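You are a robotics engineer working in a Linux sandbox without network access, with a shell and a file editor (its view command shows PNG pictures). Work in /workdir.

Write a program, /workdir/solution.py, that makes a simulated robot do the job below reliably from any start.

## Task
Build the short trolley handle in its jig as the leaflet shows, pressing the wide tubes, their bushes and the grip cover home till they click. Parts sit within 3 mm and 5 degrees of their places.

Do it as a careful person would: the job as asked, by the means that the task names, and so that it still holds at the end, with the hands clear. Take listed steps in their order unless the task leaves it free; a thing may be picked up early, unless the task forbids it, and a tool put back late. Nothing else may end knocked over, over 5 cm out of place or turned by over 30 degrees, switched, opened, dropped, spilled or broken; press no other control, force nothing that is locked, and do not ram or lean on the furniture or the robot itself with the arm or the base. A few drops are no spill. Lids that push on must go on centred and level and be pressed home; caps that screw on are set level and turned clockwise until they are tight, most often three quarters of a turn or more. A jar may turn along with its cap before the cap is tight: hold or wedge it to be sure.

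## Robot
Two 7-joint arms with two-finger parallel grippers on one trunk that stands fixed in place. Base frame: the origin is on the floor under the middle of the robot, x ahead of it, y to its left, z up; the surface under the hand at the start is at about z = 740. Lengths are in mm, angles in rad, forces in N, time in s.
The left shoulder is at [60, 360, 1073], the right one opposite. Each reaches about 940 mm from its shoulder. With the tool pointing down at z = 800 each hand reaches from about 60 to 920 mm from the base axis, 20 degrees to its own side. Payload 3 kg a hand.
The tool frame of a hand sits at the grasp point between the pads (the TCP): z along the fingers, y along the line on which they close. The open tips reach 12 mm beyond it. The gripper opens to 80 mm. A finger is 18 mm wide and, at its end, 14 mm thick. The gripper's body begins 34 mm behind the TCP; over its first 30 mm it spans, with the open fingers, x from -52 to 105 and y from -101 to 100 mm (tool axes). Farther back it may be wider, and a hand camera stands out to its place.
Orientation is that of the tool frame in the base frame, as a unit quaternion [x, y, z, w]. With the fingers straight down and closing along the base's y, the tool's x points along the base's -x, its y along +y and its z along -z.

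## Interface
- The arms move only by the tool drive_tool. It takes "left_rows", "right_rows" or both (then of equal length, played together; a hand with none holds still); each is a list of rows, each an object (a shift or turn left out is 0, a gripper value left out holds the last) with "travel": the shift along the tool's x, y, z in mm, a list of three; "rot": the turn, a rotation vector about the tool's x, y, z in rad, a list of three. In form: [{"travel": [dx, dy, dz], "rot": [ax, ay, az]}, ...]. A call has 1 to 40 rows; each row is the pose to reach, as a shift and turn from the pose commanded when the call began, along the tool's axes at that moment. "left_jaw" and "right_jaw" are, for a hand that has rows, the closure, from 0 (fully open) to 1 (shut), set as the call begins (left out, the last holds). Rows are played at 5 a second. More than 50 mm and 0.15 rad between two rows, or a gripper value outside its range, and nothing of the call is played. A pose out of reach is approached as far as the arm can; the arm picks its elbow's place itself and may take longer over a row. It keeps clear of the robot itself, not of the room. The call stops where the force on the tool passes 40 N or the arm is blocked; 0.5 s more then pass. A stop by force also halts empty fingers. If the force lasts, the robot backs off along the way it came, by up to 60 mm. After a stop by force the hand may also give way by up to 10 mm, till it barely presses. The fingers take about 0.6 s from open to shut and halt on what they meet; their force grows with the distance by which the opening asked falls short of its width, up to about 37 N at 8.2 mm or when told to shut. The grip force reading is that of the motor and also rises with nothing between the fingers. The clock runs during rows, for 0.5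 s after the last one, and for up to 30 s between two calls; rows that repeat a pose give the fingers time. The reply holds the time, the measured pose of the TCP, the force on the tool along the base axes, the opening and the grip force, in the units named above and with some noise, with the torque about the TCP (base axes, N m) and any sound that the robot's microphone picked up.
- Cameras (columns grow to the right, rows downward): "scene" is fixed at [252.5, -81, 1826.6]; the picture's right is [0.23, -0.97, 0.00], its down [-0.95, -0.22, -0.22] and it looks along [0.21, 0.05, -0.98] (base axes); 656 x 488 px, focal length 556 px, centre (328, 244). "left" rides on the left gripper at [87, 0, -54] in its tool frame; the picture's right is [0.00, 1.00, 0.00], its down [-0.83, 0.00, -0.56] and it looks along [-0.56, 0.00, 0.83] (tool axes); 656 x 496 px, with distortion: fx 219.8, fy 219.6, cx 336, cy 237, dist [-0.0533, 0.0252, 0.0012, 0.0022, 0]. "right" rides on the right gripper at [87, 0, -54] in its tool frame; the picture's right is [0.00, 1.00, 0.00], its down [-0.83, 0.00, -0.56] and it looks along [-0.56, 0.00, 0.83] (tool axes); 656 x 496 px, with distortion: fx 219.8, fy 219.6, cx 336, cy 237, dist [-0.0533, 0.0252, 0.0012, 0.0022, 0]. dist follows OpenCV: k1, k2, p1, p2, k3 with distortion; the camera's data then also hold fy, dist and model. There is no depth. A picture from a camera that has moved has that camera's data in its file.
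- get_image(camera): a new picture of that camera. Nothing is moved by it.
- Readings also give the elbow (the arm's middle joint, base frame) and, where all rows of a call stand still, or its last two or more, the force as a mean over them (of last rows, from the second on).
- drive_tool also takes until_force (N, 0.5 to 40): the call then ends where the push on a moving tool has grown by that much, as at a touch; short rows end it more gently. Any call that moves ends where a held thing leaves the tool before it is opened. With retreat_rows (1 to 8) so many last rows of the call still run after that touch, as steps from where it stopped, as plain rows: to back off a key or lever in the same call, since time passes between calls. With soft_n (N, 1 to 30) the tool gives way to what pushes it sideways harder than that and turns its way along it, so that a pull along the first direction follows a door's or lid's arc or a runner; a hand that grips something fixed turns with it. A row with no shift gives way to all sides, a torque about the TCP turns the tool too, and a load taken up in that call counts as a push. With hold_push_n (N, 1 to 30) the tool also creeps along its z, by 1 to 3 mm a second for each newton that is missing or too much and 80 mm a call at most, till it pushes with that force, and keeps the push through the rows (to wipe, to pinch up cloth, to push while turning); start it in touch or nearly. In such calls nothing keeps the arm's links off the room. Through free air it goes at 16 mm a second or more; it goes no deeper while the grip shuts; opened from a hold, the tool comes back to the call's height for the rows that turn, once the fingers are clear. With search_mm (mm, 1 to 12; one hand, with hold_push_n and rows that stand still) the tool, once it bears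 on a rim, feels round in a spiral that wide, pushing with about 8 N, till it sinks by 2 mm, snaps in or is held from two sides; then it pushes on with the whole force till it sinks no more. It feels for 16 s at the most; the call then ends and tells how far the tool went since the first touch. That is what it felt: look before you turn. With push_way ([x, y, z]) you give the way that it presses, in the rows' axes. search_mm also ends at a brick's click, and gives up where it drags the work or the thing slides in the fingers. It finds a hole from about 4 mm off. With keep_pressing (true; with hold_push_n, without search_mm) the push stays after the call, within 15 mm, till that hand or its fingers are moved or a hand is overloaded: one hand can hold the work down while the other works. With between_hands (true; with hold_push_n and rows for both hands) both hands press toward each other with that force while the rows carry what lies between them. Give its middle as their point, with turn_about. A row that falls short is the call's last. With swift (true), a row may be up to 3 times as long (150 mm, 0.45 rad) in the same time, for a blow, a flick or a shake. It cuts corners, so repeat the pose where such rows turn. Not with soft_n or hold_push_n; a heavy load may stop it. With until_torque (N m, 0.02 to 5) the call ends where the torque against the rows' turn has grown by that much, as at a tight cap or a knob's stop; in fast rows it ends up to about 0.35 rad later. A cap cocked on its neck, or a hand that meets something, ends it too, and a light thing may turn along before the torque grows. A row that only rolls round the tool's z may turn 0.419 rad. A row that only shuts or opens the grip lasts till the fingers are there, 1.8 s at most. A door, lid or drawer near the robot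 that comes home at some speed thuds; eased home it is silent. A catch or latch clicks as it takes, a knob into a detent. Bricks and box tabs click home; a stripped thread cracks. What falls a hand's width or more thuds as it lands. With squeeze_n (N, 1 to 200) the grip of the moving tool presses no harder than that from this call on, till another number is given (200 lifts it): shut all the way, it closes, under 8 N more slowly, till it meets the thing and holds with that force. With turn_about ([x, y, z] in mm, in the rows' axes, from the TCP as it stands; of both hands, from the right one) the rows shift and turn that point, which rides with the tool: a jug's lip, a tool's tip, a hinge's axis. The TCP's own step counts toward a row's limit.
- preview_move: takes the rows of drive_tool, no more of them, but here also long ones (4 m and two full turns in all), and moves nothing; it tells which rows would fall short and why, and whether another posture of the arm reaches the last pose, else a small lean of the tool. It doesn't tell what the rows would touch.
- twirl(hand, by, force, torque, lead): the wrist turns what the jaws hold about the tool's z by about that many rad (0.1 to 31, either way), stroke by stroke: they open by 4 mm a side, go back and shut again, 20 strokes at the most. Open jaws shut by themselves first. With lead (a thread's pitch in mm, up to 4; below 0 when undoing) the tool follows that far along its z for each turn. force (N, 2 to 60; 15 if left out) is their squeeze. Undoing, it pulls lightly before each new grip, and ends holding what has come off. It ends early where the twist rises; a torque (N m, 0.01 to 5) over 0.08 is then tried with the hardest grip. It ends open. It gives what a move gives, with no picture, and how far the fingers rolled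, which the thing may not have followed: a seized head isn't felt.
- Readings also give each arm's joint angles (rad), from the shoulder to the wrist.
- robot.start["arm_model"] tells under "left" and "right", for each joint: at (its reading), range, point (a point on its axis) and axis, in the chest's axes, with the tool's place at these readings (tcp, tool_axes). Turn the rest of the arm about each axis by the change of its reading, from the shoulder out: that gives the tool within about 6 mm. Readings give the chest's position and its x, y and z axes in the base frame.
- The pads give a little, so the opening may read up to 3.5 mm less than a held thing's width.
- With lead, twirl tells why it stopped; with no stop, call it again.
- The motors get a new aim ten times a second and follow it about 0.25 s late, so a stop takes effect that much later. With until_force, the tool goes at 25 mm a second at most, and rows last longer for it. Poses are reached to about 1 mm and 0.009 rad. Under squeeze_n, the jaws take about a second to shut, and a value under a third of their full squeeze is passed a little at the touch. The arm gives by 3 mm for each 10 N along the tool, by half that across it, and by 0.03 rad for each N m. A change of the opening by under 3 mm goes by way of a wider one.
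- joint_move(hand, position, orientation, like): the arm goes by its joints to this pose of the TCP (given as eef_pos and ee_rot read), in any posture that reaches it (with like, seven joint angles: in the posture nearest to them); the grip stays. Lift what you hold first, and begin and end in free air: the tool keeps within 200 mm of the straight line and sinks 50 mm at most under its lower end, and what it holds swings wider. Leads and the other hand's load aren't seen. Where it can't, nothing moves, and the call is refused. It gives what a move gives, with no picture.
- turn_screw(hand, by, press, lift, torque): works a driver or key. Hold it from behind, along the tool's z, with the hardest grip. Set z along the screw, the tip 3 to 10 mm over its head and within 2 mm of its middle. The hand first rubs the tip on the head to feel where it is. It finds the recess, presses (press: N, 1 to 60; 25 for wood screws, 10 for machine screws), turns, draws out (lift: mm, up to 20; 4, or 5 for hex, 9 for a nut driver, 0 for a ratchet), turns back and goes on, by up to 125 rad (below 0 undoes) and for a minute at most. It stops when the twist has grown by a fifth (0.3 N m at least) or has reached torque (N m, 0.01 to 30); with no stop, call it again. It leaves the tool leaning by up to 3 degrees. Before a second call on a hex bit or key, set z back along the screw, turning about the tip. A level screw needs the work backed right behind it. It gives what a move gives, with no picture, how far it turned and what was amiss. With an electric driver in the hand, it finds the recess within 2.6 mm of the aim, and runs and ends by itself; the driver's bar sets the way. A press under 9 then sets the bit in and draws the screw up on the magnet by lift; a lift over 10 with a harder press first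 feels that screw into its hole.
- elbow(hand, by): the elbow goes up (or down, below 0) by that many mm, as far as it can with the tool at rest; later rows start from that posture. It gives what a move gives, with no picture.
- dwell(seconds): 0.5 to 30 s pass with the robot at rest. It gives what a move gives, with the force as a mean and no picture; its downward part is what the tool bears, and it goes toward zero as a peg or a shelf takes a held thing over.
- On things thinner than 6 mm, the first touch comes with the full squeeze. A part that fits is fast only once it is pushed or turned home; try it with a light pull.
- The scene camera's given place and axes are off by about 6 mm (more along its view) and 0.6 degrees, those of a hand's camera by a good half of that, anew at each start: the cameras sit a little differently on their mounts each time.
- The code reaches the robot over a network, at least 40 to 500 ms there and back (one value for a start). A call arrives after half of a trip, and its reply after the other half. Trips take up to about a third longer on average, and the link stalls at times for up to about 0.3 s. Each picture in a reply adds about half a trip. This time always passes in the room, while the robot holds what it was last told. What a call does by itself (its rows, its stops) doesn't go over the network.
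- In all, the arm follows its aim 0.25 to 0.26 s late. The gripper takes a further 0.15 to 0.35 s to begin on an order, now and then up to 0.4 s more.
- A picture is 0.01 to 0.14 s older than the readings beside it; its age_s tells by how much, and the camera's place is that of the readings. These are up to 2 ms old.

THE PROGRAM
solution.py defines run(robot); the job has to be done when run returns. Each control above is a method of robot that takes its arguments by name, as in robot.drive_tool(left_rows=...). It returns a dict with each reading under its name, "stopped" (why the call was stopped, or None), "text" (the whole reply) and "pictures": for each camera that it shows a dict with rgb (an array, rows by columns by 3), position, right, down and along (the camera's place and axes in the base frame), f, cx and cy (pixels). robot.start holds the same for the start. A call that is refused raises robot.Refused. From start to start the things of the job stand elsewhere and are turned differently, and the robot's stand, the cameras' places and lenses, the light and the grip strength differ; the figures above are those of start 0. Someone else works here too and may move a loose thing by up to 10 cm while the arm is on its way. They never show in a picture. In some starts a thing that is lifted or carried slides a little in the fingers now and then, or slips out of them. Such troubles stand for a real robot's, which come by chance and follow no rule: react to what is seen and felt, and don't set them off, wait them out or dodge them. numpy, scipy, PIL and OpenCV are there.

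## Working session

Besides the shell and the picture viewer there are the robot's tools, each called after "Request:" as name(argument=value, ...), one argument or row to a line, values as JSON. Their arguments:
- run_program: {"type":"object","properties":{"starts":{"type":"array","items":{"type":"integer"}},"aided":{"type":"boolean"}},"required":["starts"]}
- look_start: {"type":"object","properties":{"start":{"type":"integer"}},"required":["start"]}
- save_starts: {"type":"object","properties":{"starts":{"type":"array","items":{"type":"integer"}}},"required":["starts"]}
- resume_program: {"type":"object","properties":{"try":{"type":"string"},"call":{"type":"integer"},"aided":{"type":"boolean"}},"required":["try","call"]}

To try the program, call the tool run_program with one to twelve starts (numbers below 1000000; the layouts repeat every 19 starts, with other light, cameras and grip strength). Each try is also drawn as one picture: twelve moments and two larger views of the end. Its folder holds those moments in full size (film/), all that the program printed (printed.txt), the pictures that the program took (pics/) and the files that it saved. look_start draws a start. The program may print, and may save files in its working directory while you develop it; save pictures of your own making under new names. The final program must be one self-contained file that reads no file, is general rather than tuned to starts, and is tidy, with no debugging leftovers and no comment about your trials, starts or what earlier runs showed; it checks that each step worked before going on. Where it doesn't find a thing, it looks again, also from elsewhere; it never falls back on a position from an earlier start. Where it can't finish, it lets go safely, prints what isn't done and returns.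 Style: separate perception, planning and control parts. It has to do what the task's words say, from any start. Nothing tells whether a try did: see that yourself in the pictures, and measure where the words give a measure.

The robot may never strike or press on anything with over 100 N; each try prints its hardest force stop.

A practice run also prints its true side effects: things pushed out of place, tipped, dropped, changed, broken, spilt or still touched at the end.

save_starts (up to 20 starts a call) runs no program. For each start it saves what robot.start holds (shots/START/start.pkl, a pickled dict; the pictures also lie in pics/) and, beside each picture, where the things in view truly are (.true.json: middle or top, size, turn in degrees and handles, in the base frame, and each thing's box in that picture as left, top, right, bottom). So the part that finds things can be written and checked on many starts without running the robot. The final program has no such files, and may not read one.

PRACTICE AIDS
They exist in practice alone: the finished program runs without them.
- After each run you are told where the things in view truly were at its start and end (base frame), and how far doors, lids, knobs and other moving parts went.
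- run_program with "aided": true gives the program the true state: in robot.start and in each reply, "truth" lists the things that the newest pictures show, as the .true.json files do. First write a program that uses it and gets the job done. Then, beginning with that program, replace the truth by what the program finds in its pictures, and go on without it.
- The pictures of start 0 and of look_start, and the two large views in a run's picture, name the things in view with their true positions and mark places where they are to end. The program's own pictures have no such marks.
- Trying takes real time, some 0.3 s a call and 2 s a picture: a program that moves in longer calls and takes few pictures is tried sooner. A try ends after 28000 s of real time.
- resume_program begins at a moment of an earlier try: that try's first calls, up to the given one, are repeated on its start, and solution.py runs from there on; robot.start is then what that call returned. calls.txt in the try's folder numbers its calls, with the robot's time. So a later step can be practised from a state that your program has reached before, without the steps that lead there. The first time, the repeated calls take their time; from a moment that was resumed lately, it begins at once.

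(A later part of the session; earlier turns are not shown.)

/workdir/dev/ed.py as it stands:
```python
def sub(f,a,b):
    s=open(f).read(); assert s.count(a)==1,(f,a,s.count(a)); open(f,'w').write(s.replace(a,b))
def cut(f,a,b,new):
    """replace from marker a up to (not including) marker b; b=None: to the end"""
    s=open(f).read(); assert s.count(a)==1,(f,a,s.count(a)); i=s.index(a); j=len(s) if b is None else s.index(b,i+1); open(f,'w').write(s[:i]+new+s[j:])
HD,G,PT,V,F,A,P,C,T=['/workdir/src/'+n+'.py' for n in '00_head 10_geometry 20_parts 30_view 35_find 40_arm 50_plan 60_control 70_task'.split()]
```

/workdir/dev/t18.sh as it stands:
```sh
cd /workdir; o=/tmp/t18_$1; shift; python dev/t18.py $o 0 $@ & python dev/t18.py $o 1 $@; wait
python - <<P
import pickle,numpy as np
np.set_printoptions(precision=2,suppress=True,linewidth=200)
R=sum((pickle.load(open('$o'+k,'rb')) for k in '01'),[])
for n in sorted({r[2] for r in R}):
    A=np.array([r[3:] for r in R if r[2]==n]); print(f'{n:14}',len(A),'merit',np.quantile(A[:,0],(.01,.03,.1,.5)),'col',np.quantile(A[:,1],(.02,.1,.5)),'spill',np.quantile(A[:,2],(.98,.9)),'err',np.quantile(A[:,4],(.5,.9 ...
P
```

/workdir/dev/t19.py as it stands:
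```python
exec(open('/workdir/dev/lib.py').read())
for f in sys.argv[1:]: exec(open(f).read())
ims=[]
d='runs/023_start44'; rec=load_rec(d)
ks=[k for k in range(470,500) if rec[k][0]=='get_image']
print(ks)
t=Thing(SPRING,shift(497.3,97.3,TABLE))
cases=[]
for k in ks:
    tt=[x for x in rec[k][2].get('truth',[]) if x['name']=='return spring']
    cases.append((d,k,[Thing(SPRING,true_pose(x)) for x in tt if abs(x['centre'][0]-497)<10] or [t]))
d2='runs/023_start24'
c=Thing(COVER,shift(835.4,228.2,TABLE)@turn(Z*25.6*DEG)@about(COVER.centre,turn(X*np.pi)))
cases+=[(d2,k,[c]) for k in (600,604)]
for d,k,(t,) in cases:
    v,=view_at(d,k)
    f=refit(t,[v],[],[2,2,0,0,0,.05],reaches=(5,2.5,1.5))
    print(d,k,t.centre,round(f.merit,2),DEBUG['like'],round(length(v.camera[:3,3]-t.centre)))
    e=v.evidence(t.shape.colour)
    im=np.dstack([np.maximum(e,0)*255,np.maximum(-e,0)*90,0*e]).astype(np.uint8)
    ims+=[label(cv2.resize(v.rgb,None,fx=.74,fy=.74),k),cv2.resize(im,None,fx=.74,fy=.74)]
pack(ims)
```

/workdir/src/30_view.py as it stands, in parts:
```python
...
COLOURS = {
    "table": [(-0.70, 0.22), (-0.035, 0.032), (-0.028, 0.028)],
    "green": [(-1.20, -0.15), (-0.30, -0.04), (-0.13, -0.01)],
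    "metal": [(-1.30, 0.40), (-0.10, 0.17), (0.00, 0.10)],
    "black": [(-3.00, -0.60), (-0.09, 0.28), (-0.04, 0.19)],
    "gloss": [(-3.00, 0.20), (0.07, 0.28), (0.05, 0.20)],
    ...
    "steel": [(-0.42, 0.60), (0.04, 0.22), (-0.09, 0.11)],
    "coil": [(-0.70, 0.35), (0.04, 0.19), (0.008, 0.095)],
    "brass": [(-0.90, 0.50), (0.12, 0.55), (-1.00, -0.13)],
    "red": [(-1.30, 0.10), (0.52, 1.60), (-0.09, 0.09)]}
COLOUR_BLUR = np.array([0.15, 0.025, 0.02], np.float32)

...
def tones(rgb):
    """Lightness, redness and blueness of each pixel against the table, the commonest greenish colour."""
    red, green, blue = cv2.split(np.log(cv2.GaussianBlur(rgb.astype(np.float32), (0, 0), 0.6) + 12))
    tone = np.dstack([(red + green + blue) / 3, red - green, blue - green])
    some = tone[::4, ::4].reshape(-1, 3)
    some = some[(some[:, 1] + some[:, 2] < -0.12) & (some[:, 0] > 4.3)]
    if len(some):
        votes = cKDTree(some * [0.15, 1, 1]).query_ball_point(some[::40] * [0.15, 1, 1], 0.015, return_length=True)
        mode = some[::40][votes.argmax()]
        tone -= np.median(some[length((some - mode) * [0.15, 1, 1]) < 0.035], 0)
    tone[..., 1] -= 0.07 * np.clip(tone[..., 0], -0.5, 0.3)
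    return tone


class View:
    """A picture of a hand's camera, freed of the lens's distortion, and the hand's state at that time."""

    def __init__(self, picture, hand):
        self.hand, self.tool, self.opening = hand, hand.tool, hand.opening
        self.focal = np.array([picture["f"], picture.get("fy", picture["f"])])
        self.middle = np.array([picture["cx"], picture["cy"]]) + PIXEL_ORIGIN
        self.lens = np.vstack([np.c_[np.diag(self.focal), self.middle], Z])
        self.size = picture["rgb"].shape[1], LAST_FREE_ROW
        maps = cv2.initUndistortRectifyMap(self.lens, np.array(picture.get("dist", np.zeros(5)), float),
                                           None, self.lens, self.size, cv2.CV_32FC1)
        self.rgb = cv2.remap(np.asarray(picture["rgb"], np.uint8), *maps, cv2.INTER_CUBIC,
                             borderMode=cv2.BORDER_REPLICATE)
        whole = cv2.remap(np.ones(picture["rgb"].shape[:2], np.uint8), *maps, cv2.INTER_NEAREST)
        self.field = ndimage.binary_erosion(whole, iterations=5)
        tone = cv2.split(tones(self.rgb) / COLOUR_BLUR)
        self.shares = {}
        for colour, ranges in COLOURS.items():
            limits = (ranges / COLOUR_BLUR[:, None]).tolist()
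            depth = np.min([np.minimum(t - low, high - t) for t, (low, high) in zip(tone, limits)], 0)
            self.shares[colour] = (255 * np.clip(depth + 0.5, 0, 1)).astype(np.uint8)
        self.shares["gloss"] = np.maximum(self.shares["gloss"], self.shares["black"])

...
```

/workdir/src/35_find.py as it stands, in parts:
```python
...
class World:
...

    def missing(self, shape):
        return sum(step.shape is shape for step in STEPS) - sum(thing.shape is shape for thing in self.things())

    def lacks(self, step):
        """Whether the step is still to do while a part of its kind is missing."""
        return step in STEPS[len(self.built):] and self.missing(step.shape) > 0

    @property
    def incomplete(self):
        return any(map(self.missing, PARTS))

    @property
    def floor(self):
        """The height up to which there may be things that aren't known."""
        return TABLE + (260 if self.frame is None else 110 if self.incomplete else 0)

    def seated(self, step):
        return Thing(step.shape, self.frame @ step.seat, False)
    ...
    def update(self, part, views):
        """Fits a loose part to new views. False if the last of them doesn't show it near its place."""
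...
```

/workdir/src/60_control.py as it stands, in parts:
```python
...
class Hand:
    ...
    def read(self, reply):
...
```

View /workdir/pics/m.png

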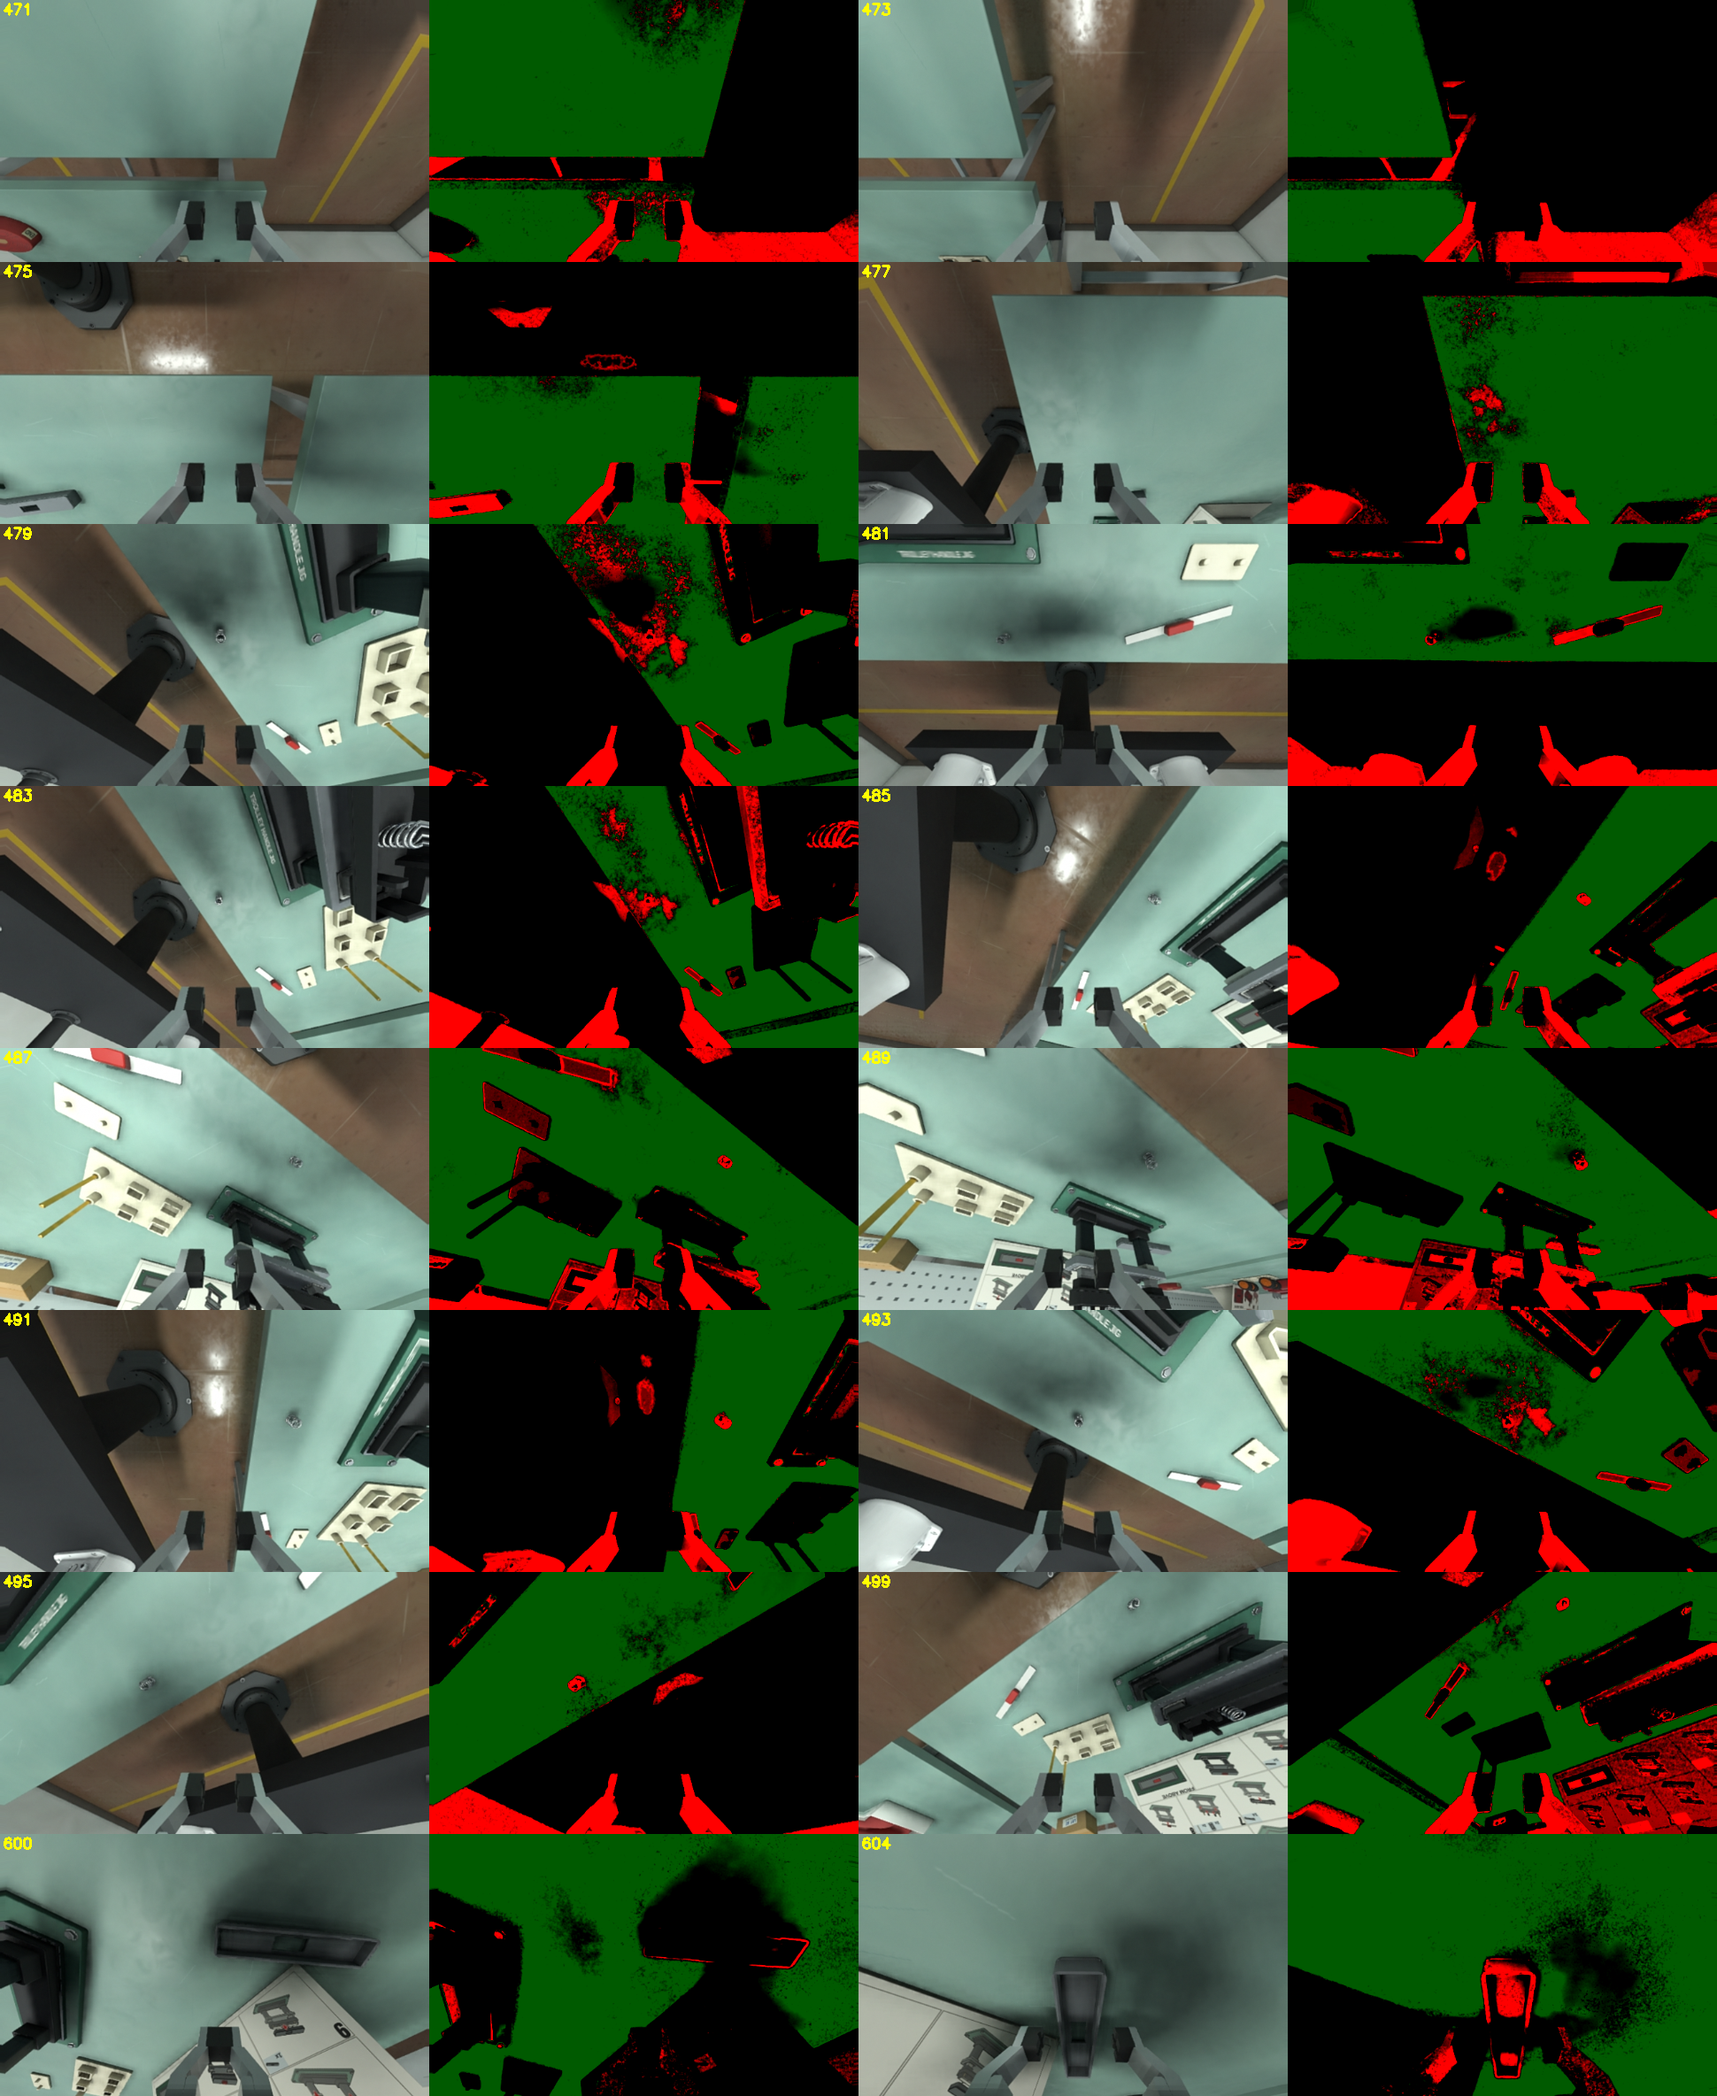

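```bash
cd /workdir && cat > dev/p1.py <<'E'
_init=View.__init__
PAR=dict(sig=14,eps=0.05,tex=0.05,texw=0.03,gate=1,loc=1,lum=1,dark=-0.7,rough=0.04)
PAR.update(eval('dict(%s)'%os.environ.get('PAR','')))
def share(low,high,ranges):
    limits=(ranges/COLOUR_BLUR[:,None]).tolist()
    return np.clip(np.min([np.minimum(b-lo,hi-a) for a,b,(lo,hi) in zip(low,high,limits)],0)+0.5,0,1)
def _new(self,picture,hand):
    _init(self,picture,hand)
    tone=tones(self.rgb)
    L=tone[...,0]
    med=cv2.medianBlur(np.clip(L*64+192,0,255).astype(np.uint8),21)/np.float32(64)-3
    tex=cv2.GaussianBlur(np.abs(cv2.GaussianBlur(L,(0,0),0.5)-med),(0,0),1.2)
    self.tex=tex
    t=cv2.split(tone/COLOUR_BLUR)
    w=share(t,t,np.array([(-1.3,0.3),(-0.035,0.07),(-0.028,0.045)]))*(tex<PAR['rough'])
    w=w.astype(np.float32)
    s=cv2.resize(cv2.GaussianBlur(cv2.resize(np.dstack([*t,np.ones_like(w)])*w[...,None],None,fx=.25,fy=.25,interpolation=cv2.INTER_AREA),(0,0),PAR['sig']/4),self.size)
    loc=cv2.split(s[...,:3]/(s[...,3:]+PAR['eps']))
    self.loc=loc
    lit=[t[0]-np.minimum(loc[0],0)*PAR['lum'],t[1],t[2]]
    for c,r in COLOURS.items():
        r=np.array(r)
        if c=='coil': r[0,0]=PAR['dark']
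        x=share(t,t if c=='table' else lit,r)
        if c=='table' and PAR['loc']:
            u=[t[0],t[1]-loc[1],t[2]-loc[2]]
            x=np.maximum(x,share(u,u,r)*(tex<PAR['tex']))
        if c=='coil' and PAR['gate']: x=x*np.clip((tex-PAR['tex'])/PAR['texw']+.5,0,1)
        self.shares[c]=(255*x).astype(np.uint8)
    self.shares["gloss"] = np.maximum(self.shares["gloss"], self.shares["black"])
View.__init__=_new
E
sed -i 's/range(470,500)/range(478,497)/' dev/t19.py; python dev/t19.py dev/p1.py; bash dev/t18.sh base; bash dev/t18.sh p1 dev/p1.py
```

```text
[479, 481, 483, 485, 487, 489, 491, 493, 495]
runs/023_start44 479 [497.  97. 751.] 0.31 [0.72 0.3  0.2 ] 190
runs/023_start44 481 [497.  97. 751.] 0.64 [0.89 0.   0.4 ] 271
runs/023_start44 483 [497.  97. 751.] 0.47 [0.76 0.06 0.24] 269
runs/023_start44 485 [497.  97. 751.] 0.65 [0.9  0.01 0.4 ] 270
runs/023_start44 487 [497.  97. 751.] 0.61 [0.9  0.   0.33] 271
runs/023_start44 489 [497.  97. 751.] 0.59 [0.84 0.04 0.38] 221
runs/023_start44 491 [497.  97. 751.] 0.6 [0.88 0.03 0.36] 220
runs/023_start44 493 [497.  97. 751.] 0.46 [0.73 0.1  0.29] 220
runs/023_start44 495 [497.  97. 751.] 0.56 [0.91 0.07 0.28] 221
runs/023_start24 600 [835.4 228.2 749.2] 0.53 [0.47 0.   0.6 ] 190
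runs/023_start24 604 [835.4 228.2 749.2] 0.68 [0.81 0.01 0.55] 158
button bar     131 merit [0.61 0.65 0.67 0.75] col [0.58 0.65 0.75] spill [0.09 0.02] err [0.49 0.92 1.22]
foot bracket   45 merit [0.46 0.56 0.66 0.81] col [0.62 0.85 0.95] spill [0.31 0.18] err [0.53 0.79 1.04]
grip cover     64 merit [0.61 0.65 0.68 0.76] col [0.65 0.72 0.84] spill [0.07 0.02] err [0.51 1.   1.23]
grip shell     59 merit [0.39 0.49 0.57 0.68] col [0.92 0.93 0.95] spill [0.49 0.43] err [0.44 0.81 0.98]
guide bush     283 merit [0.53 0.6  0.66 0.76] col [0.5  0.67 0.87] spill [0.08 0.04] err [0.49 0.97 1.36]
narrow tube    192 merit [0.37 0.41 0.49 0.64] col [0.26 0.41 0.7 ] spill [0.65 0.36] err [0.48 1.11 1.88]
push rod       245 merit [0.63 0.69 0.72 0.82] col [0.69 0.73 0.91] spill [0.02 0.  ] err [0.71 1.29 1.72]
return spring  555 merit [0.27 0.39 0.48 0.63] col [0.53 0.72 0.91] spill [0.22 0.1 ] err [0.77 1.33 1.68]
top bezel      72 merit [0.54 0.57 0.66 0.75] col [0.51 0.74 0.88] spill [0.05 0.01] err [0.55 0.96 1.45]
wide tube      165 merit [0.47 0.54 0.56 0.75] col [0.5  0.66 0.9 ] spill [0.43 0.2 ] err [0.51 0.99 1.93]
button bar     131 merit [0.61 0.66 0.68 0.75] col [0.59 0.65 0.75] spill [0.09 0.02] err [0.49 0.92 1.22]
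foot bracket   45 merit [0.47 0.58 0.66 0.81] col [0.62 0.86 0.95] spill [0.27 0.11] err [0.53 0.79 1.04]
grip cover     64 merit [0.61 0.65 0.69 0.77] col [0.67 0.78 0.86] spill [0.07 0.03] err [0.51 1.   1.23]
grip shell     59 merit [0.41 0.5  0.59 0.69] col [0.92 0.93 0.95] spill [0.48 0.43] err [0.44 0.81 0.98]
guide bush     283 merit [0.62 0.65 0.69 0.77] col [0.64 0.76 0.91] spill [0.08 0.04] err [0.49 0.96 1.31]
narrow tube    192 merit [0.33 0.4  0.47 0.61] col [0.05 0.27 0.6 ] spill [0.66 0.36] err [0.49 1.12 1.88]
push rod       245 merit [0.64 0.69 0.72 0.82] col [0.69 0.73 0.91] spill [0.02 0.  ] err [0.71 1.29 1.7 ]
return spring  555 merit [0.36 0.42 0.51 0.62] col [0.55 0.68 0.86] spill [0.13 0.05] err [0.7  1.26 1.68]
top bezel      72 merit [0.55 0.58 0.66 0.76] col [0.52 0.78 0.89] spill [0.04 0.01] err [0.55 0.96 1.45]
wide tube      165 merit [0.45 0.52 0.56 0.75] col [0.49 0.65 0.89] spill [0.3  0.17] err [0.5  0.99 1.93]
```

View /workdir/pics/m.png

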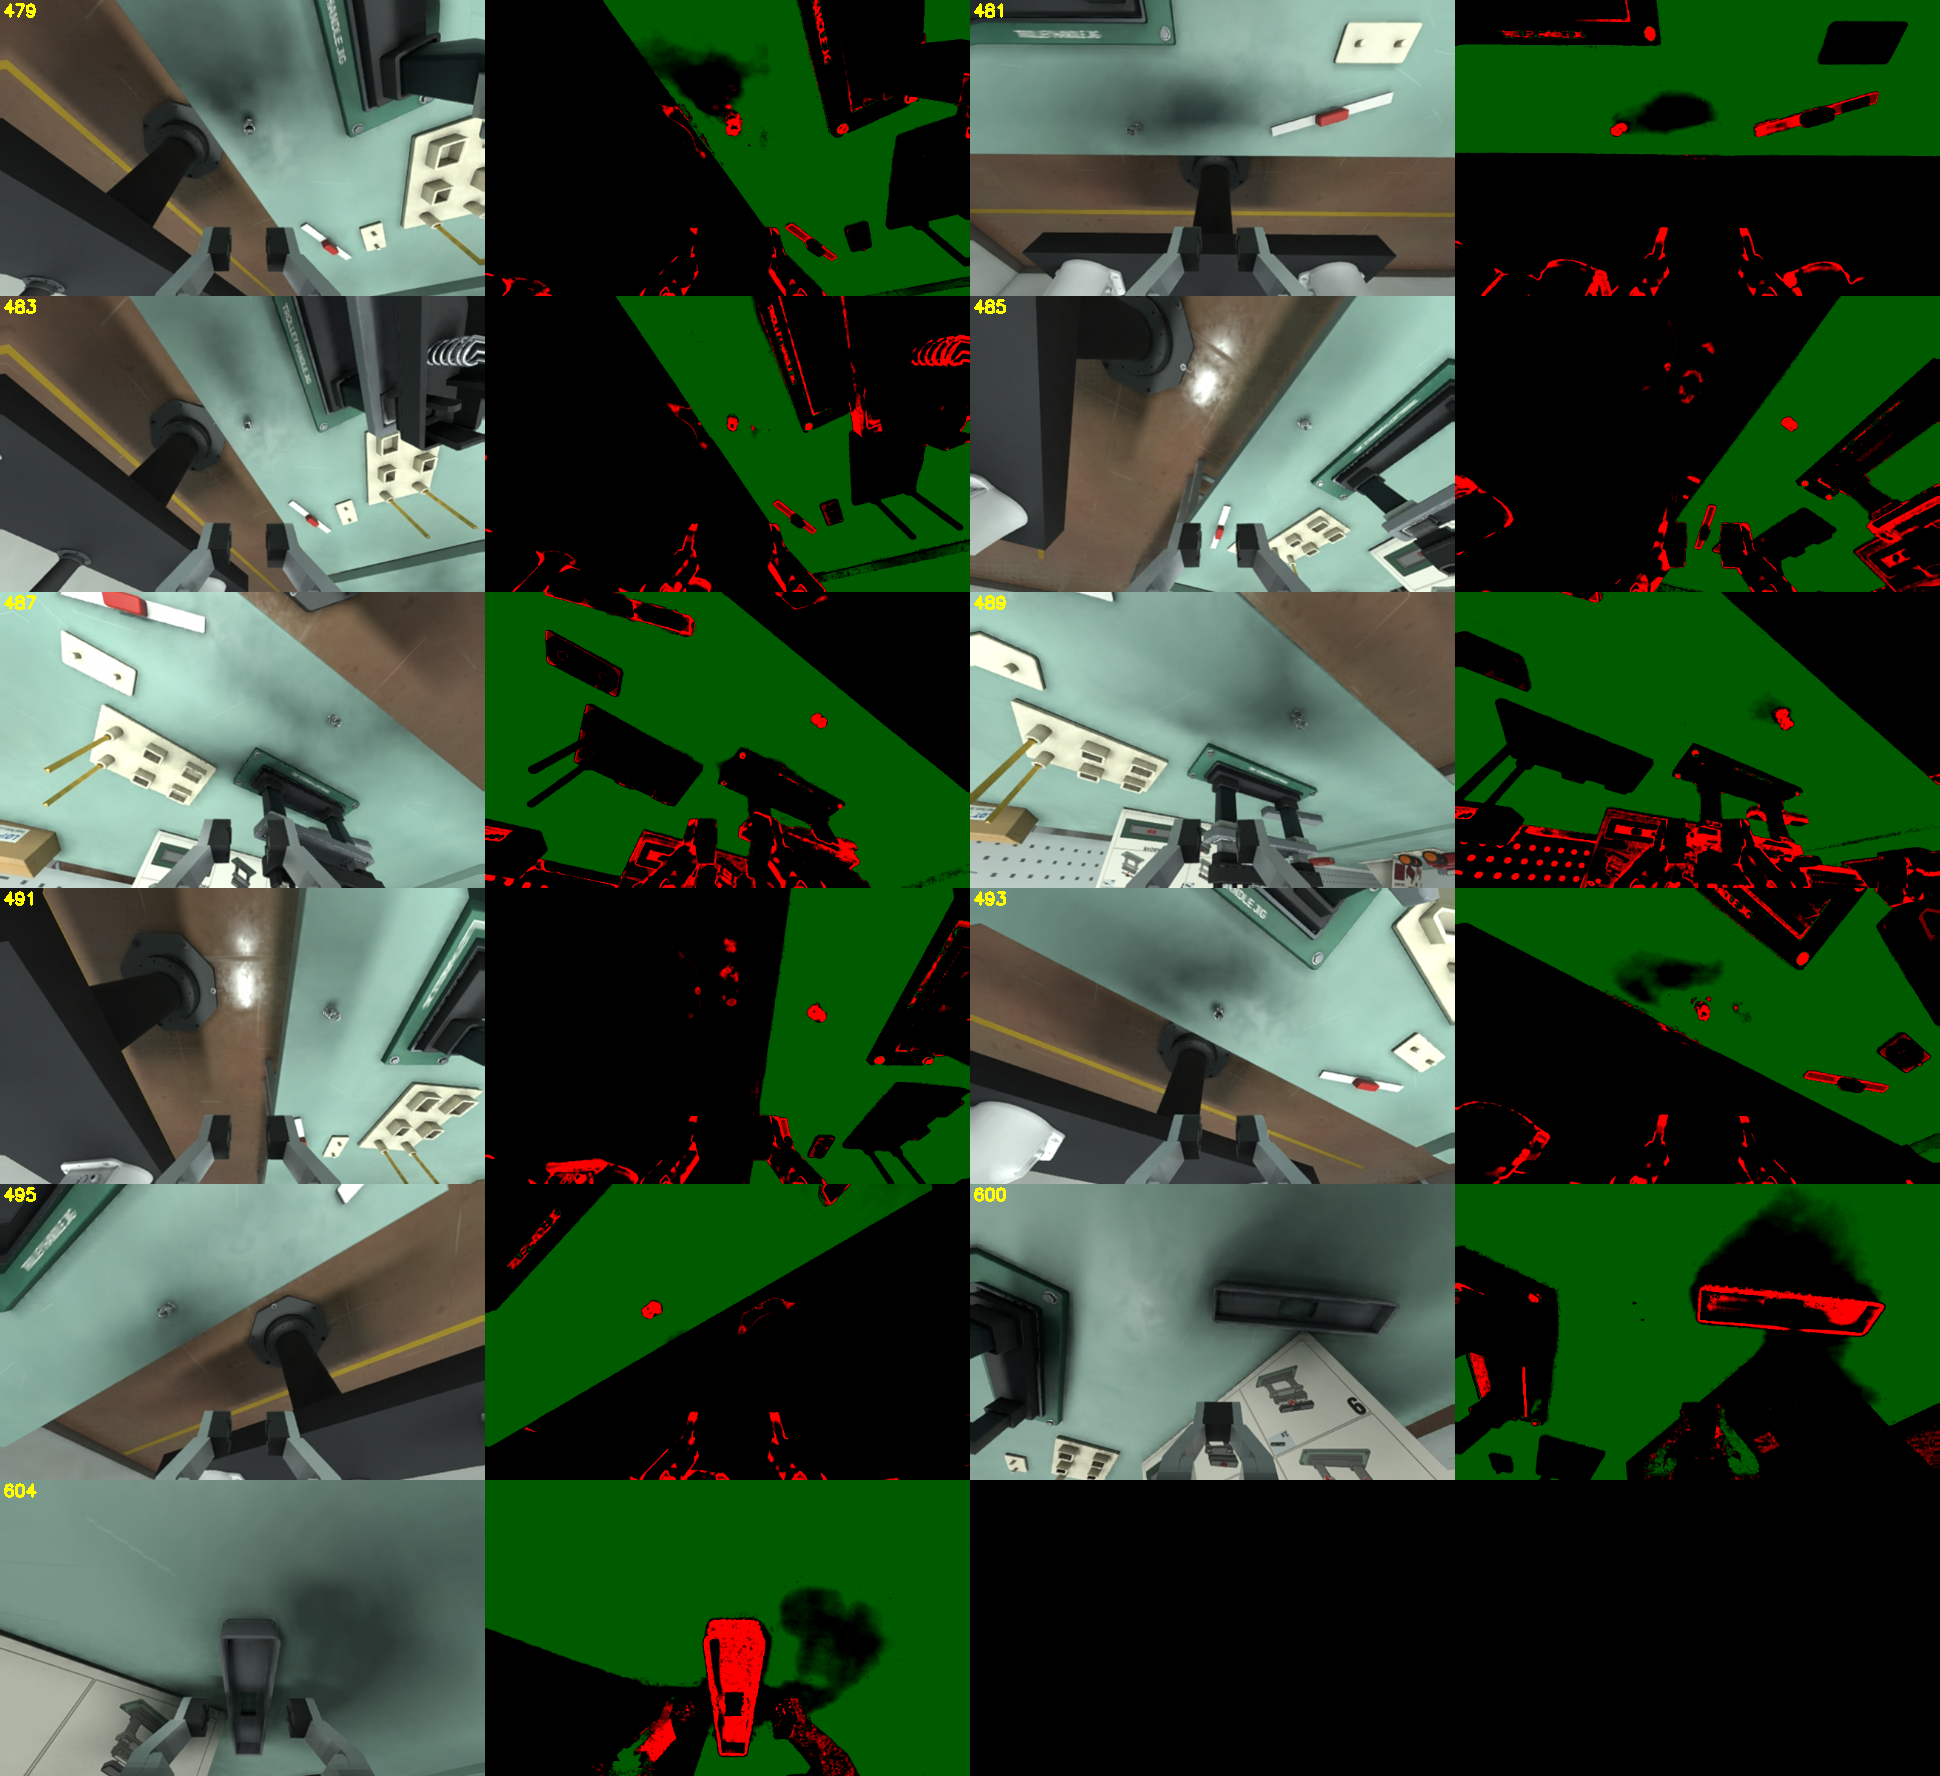

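```bash
cd /workdir && for p in "loc=0" "loc=0,tex=0.07,texw=0.04" "loc=0,tex=0.04,dark=-1.1" "loc=0,tex=0.06,dark=-1.1,sig=20"; do echo "== $p"; export PAR=$p; python dev/t19.py dev/p1.py | awk '{printf "%s ", $6}'; echo; bash dev/t18.sh p1 dev/p1.py | grep -E 'narrow|spring|bush|wide|shell'; done
```

```text
== loc=0
489, 0.34 0.63 0.47 0.65 0.61 0.58 0.6 0.47 0.56 0.53 0.68 
grip shell     59 merit [0.39 0.49 0.57 0.68] col [0.92 0.93 0.95] spill [0.49 0.43] err [0.44 0.81 0.98]
guide bush     283 merit [0.62 0.65 0.69 0.77] col [0.64 0.76 0.91] spill [0.08 0.04] err [0.49 0.96 1.31]
narrow tube    192 merit [0.37 0.41 0.49 0.64] col [0.27 0.42 0.7 ] spill [0.66 0.36] err [0.48 1.11 1.88]
return spring  555 merit [0.36 0.42 0.51 0.62] col [0.54 0.68 0.86] spill [0.15 0.06] err [0.72 1.3  1.61]
wide tube      165 merit [0.47 0.54 0.56 0.75] col [0.5  0.66 0.9 ] spill [0.43 0.2 ] err [0.51 0.99 1.93]
== loc=0,tex=0.07,texw=0.04
489, 0.47 0.58 0.47 0.64 0.55 0.48 0.6 0.5 0.53 0.53 0.68 
grip shell     59 merit [0.39 0.49 0.57 0.68] col [0.92 0.93 0.95] spill [0.49 0.43] err [0.44 0.81 0.98]
guide bush     283 merit [0.62 0.65 0.69 0.77] col [0.64 0.76 0.91] spill [0.08 0.04] err [0.49 0.96 1.31]
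narrow tube    192 merit [0.37 0.41 0.49 0.64] col [0.27 0.42 0.7 ] spill [0.66 0.36] err [0.48 1.11 1.88]
return spring  555 merit [0.34 0.38 0.46 0.58] col [0.42 0.55 0.76] spill [0.12 0.04] err [0.72 1.28 1.56]
wide tube      165 merit [0.47 0.54 0.56 0.75] col [0.5  0.66 0.9 ] spill [0.43 0.2 ] err [0.51 0.99 1.93]
== loc=0,tex=0.04,dark=-1.1
489, 0.3 0.64 0.52 0.65 0.62 0.58 0.61 0.51 0.57 0.53 0.68 
grip shell     59 merit [0.39 0.49 0.57 0.68] col [0.92 0.93 0.95] spill [0.49 0.43] err [0.44 0.81 0.98]
guide bush     283 merit [0.62 0.65 0.69 0.77] col [0.64 0.76 0.91] spill [0.08 0.04] err [0.49 0.96 1.31]
narrow tube    192 merit [0.37 0.41 0.49 0.64] col [0.27 0.42 0.7 ] spill [0.66 0.36] err [0.48 1.11 1.88]
return spring  555 merit [0.39 0.44 0.53 0.63] col [0.6  0.77 0.9 ] spill [0.16 0.08] err [0.72 1.27 1.61]
wide tube      165 merit [0.47 0.54 0.56 0.75] col [0.5  0.66 0.9 ] spill [0.43 0.2 ] err [0.51 0.99 1.93]
== loc=0,tex=0.06,dark=-1.1,sig=20
489, 0.45 0.61 0.56 0.66 0.61 0.54 0.61 0.56 0.56 0.57 0.68 
grip shell     59 merit [0.39 0.49 0.57 0.68] col [0.92 0.93 0.95] spill [0.49 0.43] err [0.44 0.81 0.98]
guide bush     283 merit [0.62 0.65 0.69 0.77] col [0.63 0.76 0.91] spill [0.08 0.04] err [0.49 0.96 1.31]
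narrow tube    192 merit [0.37 0.41 0.49 0.64] col [0.27 0.42 0.7 ] spill [0.66 0.36] err [0.49 1.11 1.88]
return spring  555 merit [0.37 0.43 0.5  0.61] col [0.5  0.64 0.83] spill [0.15 0.05] err [0.7  1.29 1.61]
wide tube      165 merit [0.47 0.54 0.56 0.75] col [0.5  0.66 0.9 ] spill [0.43 0.2 ] err [0.51 0.99 1.93]
```

```bash
cd /workdir && python - <<'E'
exec(open('dev/ed.py').read())
sub(V,'''    "coil": [(-0.70, 0.35),''','''    "coil": [(-1.10, 0.35),''')
sub(V,'''COLOUR_BLUR = np''','''TABLE_IN_ANY_LIGHT = [(-1.30, 0.30), (-0.035, 0.07), (-0.028, 0.045)]
COLOUR_BLUR = np''')
sub(V,'''    tone[..., 1] -= 0.07 * np.clip(tone[..., 0], -0.5, 0.3)
    return tone
''','''    tone[..., 1] -= 0.07 * np.clip(tone[..., 0], -0.5, 0.3)
    return cv2.split(tone)


def colour_shares(rgb):
    """For each colour, a picture of how well the pixels have it, from 0 to 255."""
    def share(ranges, shadow=0):
        depths = [np.minimum(t + more - low, high - t) / blur
                  for t, more, (low, high), blur in zip(tone, (shadow, 0, 0), ranges, COLOUR_BLUR)]
        return np.clip(np.min(depths, 0) + 0.5, 0, 1)

    lightness, _, _ = tone = tones(rgb)
    around = cv2.medianBlur(np.clip(64 * (lightness + 3), 0, 255).astype(np.uint8), 21) / np.float32(64) - 3
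    texture = cv2.GaussianBlur(np.abs(cv2.GaussianBlur(lightness, (0, 0), 0.5) - around), (0, 0), 1.2)
    bare = share(TABLE_IN_ANY_LIGHT) * (texture < 0.04)
    total, weight = (cv2.blur(cv2.blur(image, (49, 49)), (49, 49)) for image in (bare * lightness, bare))
    shadow = np.maximum(-total / (weight + 0.05), 0)
    shares = {colour: share(ranges, shadow * (colour != "table")) for colour, ranges in COLOURS.items()}
    shares["gloss"] = np.maximum(shares["gloss"], shares["black"])
    shares["coil"] *= np.clip((texture - 0.04) / 0.03, 0, 1)
    return {colour: (255 * image).astype(np.uint8) for colour, image in shares.items()}
''')
cut(V,'''        tone = cv2.split(tones(self.rgb) / COLOUR_BLUR)''','''
    @property
    def camera(self):''','''        self.shares = colour_shares(self.rgb)
''')
E
python dev/t19.py | awk '{printf "%s ", $6}'; echo; bash dev/t18.sh p1; cat dev/t13.py dev/t16.py dev/t17.py
```

```text
489, 0.41 0.62 0.56 0.66 0.61 0.57 0.61 0.55 0.57 0.57 0.68 
button bar     131 merit [0.63 0.66 0.68 0.75] col [0.59 0.65 0.75] spill [0.1  0.02] err [0.48 0.91 1.15]
foot bracket   45 merit [0.46 0.56 0.66 0.81] col [0.62 0.85 0.95] spill [0.31 0.18] err [0.53 0.79 1.04]
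grip cover     64 merit [0.61 0.61 0.68 0.77] col [0.67 0.77 0.86] spill [0.07 0.03] err [0.51 1.01 1.3 ]
grip shell     59 merit [0.39 0.49 0.57 0.68] col [0.92 0.93 0.95] spill [0.49 0.43] err [0.44 0.81 0.98]
guide bush     283 merit [0.62 0.65 0.69 0.78] col [0.63 0.76 0.91] spill [0.08 0.04] err [0.49 0.96 1.31]
narrow tube    192 merit [0.37 0.41 0.49 0.64] col [0.27 0.42 0.7 ] spill [0.66 0.36] err [0.49 1.11 1.88]
push rod       245 merit [0.64 0.69 0.72 0.82] col [0.69 0.73 0.91] spill [0.02 0.  ] err [0.71 1.29 1.72]
return spring  555 merit [0.38 0.44 0.51 0.62] col [0.54 0.68 0.86] spill [0.14 0.06] err [0.7  1.29 1.64]
top bezel      72 merit [0.54 0.58 0.66 0.76] col [0.52 0.77 0.89] spill [0.05 0.01] err [0.55 0.96 1.45]
wide tube      165 merit [0.47 0.54 0.56 0.75] col [0.5  0.66 0.9 ] spill [0.43 0.2 ] err [0.51 0.99 1.93]
"""replay measure_grasp on the first look of each grip"""
exec(open('/workdir/dev/lib.py').read())
for d in sys.argv[1:]:
    g=None; out=[]
    for l in open(f'{d}/log.txt'):
        k,_,t=l.strip().partition(' ')
        if t.startswith('GRIP'): m=re.match(r'GRIP (\w+ \w+) (\w+) (.*)',t); g=(int(k),SHAPES[m[1]],np.array(eval(m[3])))
        if t.startswith('grasp') and g:
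            v0,v=view_at(d,g[0],int(k)); h=v.hand; h.tool=v.tool; h.load,h.grasp=g[1:]
            lever=np.cross(carry(v0.tool@inverse(g[2]),g[1].balance)-v0.tool[:3,3],-Z)@v0.tool[:3,1]; h.overhang=np.sign(lever)*(abs(lever)>15)
            measure_grasp(h,[v]); x=re.search(r'\[.*',LOG[-1])[0]
            if 'SLID' in LOG[-1] or h.overhang: out.append(f'{k} {g[1].name} {"O" if h.overhang else ""}{x}')
            g=None
    print(d,*out,flush=True)
"""confirm statistics: seated part, and the next part while it is still absent"""
exec(open('/workdir/dev/lib.py').read())
cv2.setNumThreads(1)
R=[]
for d in sys.argv[2:]:
    C=confirms(d); want={k for c in C for k in c[3]}
    for n,jig,fr,looks in C:
        H,views=load_views(d,looks[0],looks[-1]); set_mounts(d,H)
        W=World(); W.frame=fr; W.fixtures=[Thing(JIG,jig)]
        for kind,m in (('pos',n),('neg',n+1)):
            if m>len(STEPS): continue
            V_=W.supposing(m,[]); p=V_.built[-1]; o=V_.things(p)
            r=V_.rise_of(p,views); R.append((d,kind,m,p.shape.name,r,LOG[-1]))
            if (r!=0 if kind=='pos' else r is not None and not STEPS[m-1].clicks): print(*R[-1],flush=True)
pickle.dump(R,open(sys.argv[1],'wb'))
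"""survey replay on recorded runs"""
exec(open('/workdir/dev/lib.py').read())
cv2.setNumThreads(1)
for d in sys.argv[1:]:
    t0=time.time(); H,views,W=first_cal(d); tt=true_things(views)
    W.take_stock(views)
    def e(t): return min([length(t.centre-o['centre']) for o in tt if o['name']==t.shape.name]+[999])
    print(d[5:],'%.0fs'%(time.time()-t0),[t.shape.name[:3] for t in W.fixtures[1:]],' '.join(f"{t.shape.name}:{e(t):.1f}/{t.merit*100:.0f}"+('' if t.upright else '^') for t in W.things() if t.shape not in (LEAFLET_ROOM,JIG) and (t.merit<.5 or e(t)>3 or not t.upright)),'MISSING',[q.name for q in PARTS if W.missing(q)],len(W.clutter),flush=True)
```

```bash
cd /workdir && sed -n 166,268p src/50_plan.py; (python dev/t13.py runs/023* > /tmp/a13 & python dev/t13.py runs/022* > /tmp/b13; wait; cat /tmp/a13 /tmp/b13)
```

```text
def grasps_of(thing):
    """The ways of taking the thing from above between flat or round sides."""
    shape, found = thing.shape, []
    upright = shape.round and abs(thing.pose[2, 2]) > 0.9
    spins = np.arange(0, 180, 22.5) * DEG if upright else [shape.round * np.arctan2(*thing.pose[2, 1::-1])]
    for spin, axis in itertools.product(spins, [1] if shape.round else range(3)):
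        part = thing.pose @ turn(Z * spin)
        if abs(part[2, axis]) > 0.6 or shape.size[axis] > FULL_OPENING - 20:
            continue
        steps = np.clip(shape.size / 20, 1.5, 9)
        counts = np.where((np.arange(3) == axis) | (np.arange(3) == 0) & upright, 0, (shape.size / 2 + 8) // steps)
        spots = carry(part, shape.centre + steps * lattice(*(np.arange(-n, n + 1) for n in counts)))
        closing = part[:3, axis]
        down = (closing[2] * closing - Z) / length(closing[:2])
        turns = np.array([np.transpose([np.cross(side * closing, down), side * closing, down]) @ turn(Y * pitch)[:3, :3]
                          for side in BOTH for pitch in PITCHES])
        turns = np.repeat(turns, len(spots), 0)
        tools = stack(turns, np.resize(spots, (len(turns), 3)) - turns @ PAD.mean(0))
        sunk = TABLE + TIP_GAP - Terrain.hull_at(tools, shape.size[axis] + SLACKS[-1], PADS)[..., 2].min(1)
        tools[:, :3, 3] += np.maximum(sunk, 0)[:, None] * down / down[2]
        poses, widths, bearing = pinch(shape, inverse(part) @ tools[sunk < 2.5], axis)
        found.append((turn(Z * spin) @ poses, widths, bearing))
    if not found:
        return Grasps(np.zeros((0, 4, 4)), np.zeros(0), np.zeros(0))
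    poses, widths, bearing = map(np.concatenate, zip(*found))
    area = bearing.sum(1)
    off_middle = np.abs(bearing @ PAD[:, 0]) / np.maximum(area, 1)
    overhang = length((poses[:, :3, 3] - shape.balance) * [1, 1, 0.15])
    costs = 3 * (1 - area / max(area.max(initial=0), 1)) + off_middle / 3 + overhang / 15
    firm = area > 0.3 * area.max(initial=0)
    return Grasps(poses[firm], widths[firm], costs[firm])


@dataclass
class Plan:
    """A part's way from where it lies to where it is let go."""

    hand: object
    thing: Thing
    grasp: np.ndarray       # the tool's pose in the part's frame
    width: float
    opening: float
    goal: np.ndarray        # the part's pose when it is let go
    cost: float
    step: Step = None       # the step that it completes, if the goal is the part's seat
    relay: object = None    # how the other hand takes the part, if the goal is in the air
    rough: bool = False     # the pads meet corners of the part, which may turn between them
    shove: bool = False     # the shut fingers push the part along instead of holding it


def cost_of(plan):
    return plan.cost if plan else 30.0


class Planner:
    """Chooses a hand, a grasp and a goal for one part. Given `holder`, that hand has it already."""

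    def __init__(self, world, hands, thing, holder=None):
        self.world, self.thing, self.holder = world, thing, holder
        self.hands = [holder] if holder else hands
        self.after = Terrain(world, thing)
        self.before = self.after if holder else Terrain(world)
        self.grasps = (Grasps(holder.grasp[None], np.array([holder.opening]), np.zeros(1)) if holder
                       else grasps_of(thing))
        self.picks = thing.pose @ self.grasps.poses
        self.usable = np.flatnonzero(
            bool(holder) | (self.before.hand_depth(self.picks, self.grasps.widths + SLACKS[-1], 0, PADS) < 0))
        self.takings = {hand: np.full((len(self.picks), len(SLACKS)), np.nan) for hand in self.hands}

    def taking(self, hand, grasps):
        """The cost of taking the part with each of these grasps and each slack of the fingers."""
        costs = self.takings[hand]
        new = np.unique(grasps[np.isnan(costs[grasps, 0])])
        for k, slack in enumerate(SLACKS if len(new) else ()):
            costs[new, k] = 0 if self.holder else k * 0.3 + strain(
                hand, self.before, self.picks[new], self.grasps.widths[new] + slack, 130)
        return costs[grasps]

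    def shortlist(self, hand):
        """The cheapest way of each kind in which this hand can take the part, as plans without a goal."""
        costs = np.vstack([self.taking(hand, some) + self.grasps.costs[some, None]
                           for some in np.array_split(self.usable, len(self.usable) // 300 + 1)])
        kinds, plans = [0.4, 0.4, 0.4, self.thing.shape.size.max() / 11], {}
        for k in np.argsort(costs.min(1))[:np.isfinite(costs.min(1)).sum()]:
            grasp, width = self.grasps.poses[self.usable[k]], self.grasps.widths[self.usable[k]]
            plan = Plan(hand, self.thing, grasp, width, width + SLACKS[costs[k].argmin()], None, costs[k].min())
            plans.setdefault(tuple(np.rint(grasp / kinds).flat), plan)
        return list(plans.values())

    def choose(self, grasps, goals, costs, step=None):
        """The cheapest plan among pairs of a grasp's number and a goal, or None."""
        ends = shift(z=2 * bool(self.holder)) @ goals @ self.grasps.poses[grasps]
        openings = self.grasps.widths[grasps] + SLACKS[-1]
        options = np.flatnonzero(ends[:, 2, 2] < -np.cos(MOST_LEAN))
        options = np.concatenate([some[self.after.hand_depth(ends[some], openings[some], 0, PADS) < 0]
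                                  for some in np.array_split(options, len(options) // 5000 + 1)])
        best, lift = None, step.entry + 2 * HEADROOM if step else 80
        for hand in self.hands:
            near = options[hand.arm.within_reach(ends[options]) & hand.arm.within_reach(self.picks[grasps[options]])]
            if not len(near):
                continue
            own = self.grasps.costs[grasps] + costs
runs/023_start24 315 top bezel O[0.  0.3 0. ] 440 push rod [-4.4 11.   0. ] 779 grip cover O[-0.9  0.4 -0.5]
runs/023_start30 434 return spring [0.5 5.5 0. ]
runs/023_start36 137 wide tube [-2.3 23.8  0. ]
runs/023_start42 358 grip shell [0.  4.4 0. ]
runs/023_start44
runs/022_start11 284 narrow tube [ 0.  18.6 -0. ] 596 grip cover [-0.4  4.1 -0. ]
runs/022_start17
runs/022_start23 269 wide tube O[ 0.1  0.2 -0. ]
runs/022_start25 220 guide bush [ 0.2  2.5 -0. ] 383 grip shell O[3.  0.4 0. ]
runs/022_start4 371 top bezel [ 0.   3.3 -0. ] 427 grip shell O[-0. -0. -0.] 628 button bar [-0.   1.9  0. ] 651 grip cover O[0.  0.1 0. ]
runs/022_start6 225 guide bush [ 0.2  1.7 -0. ]
```

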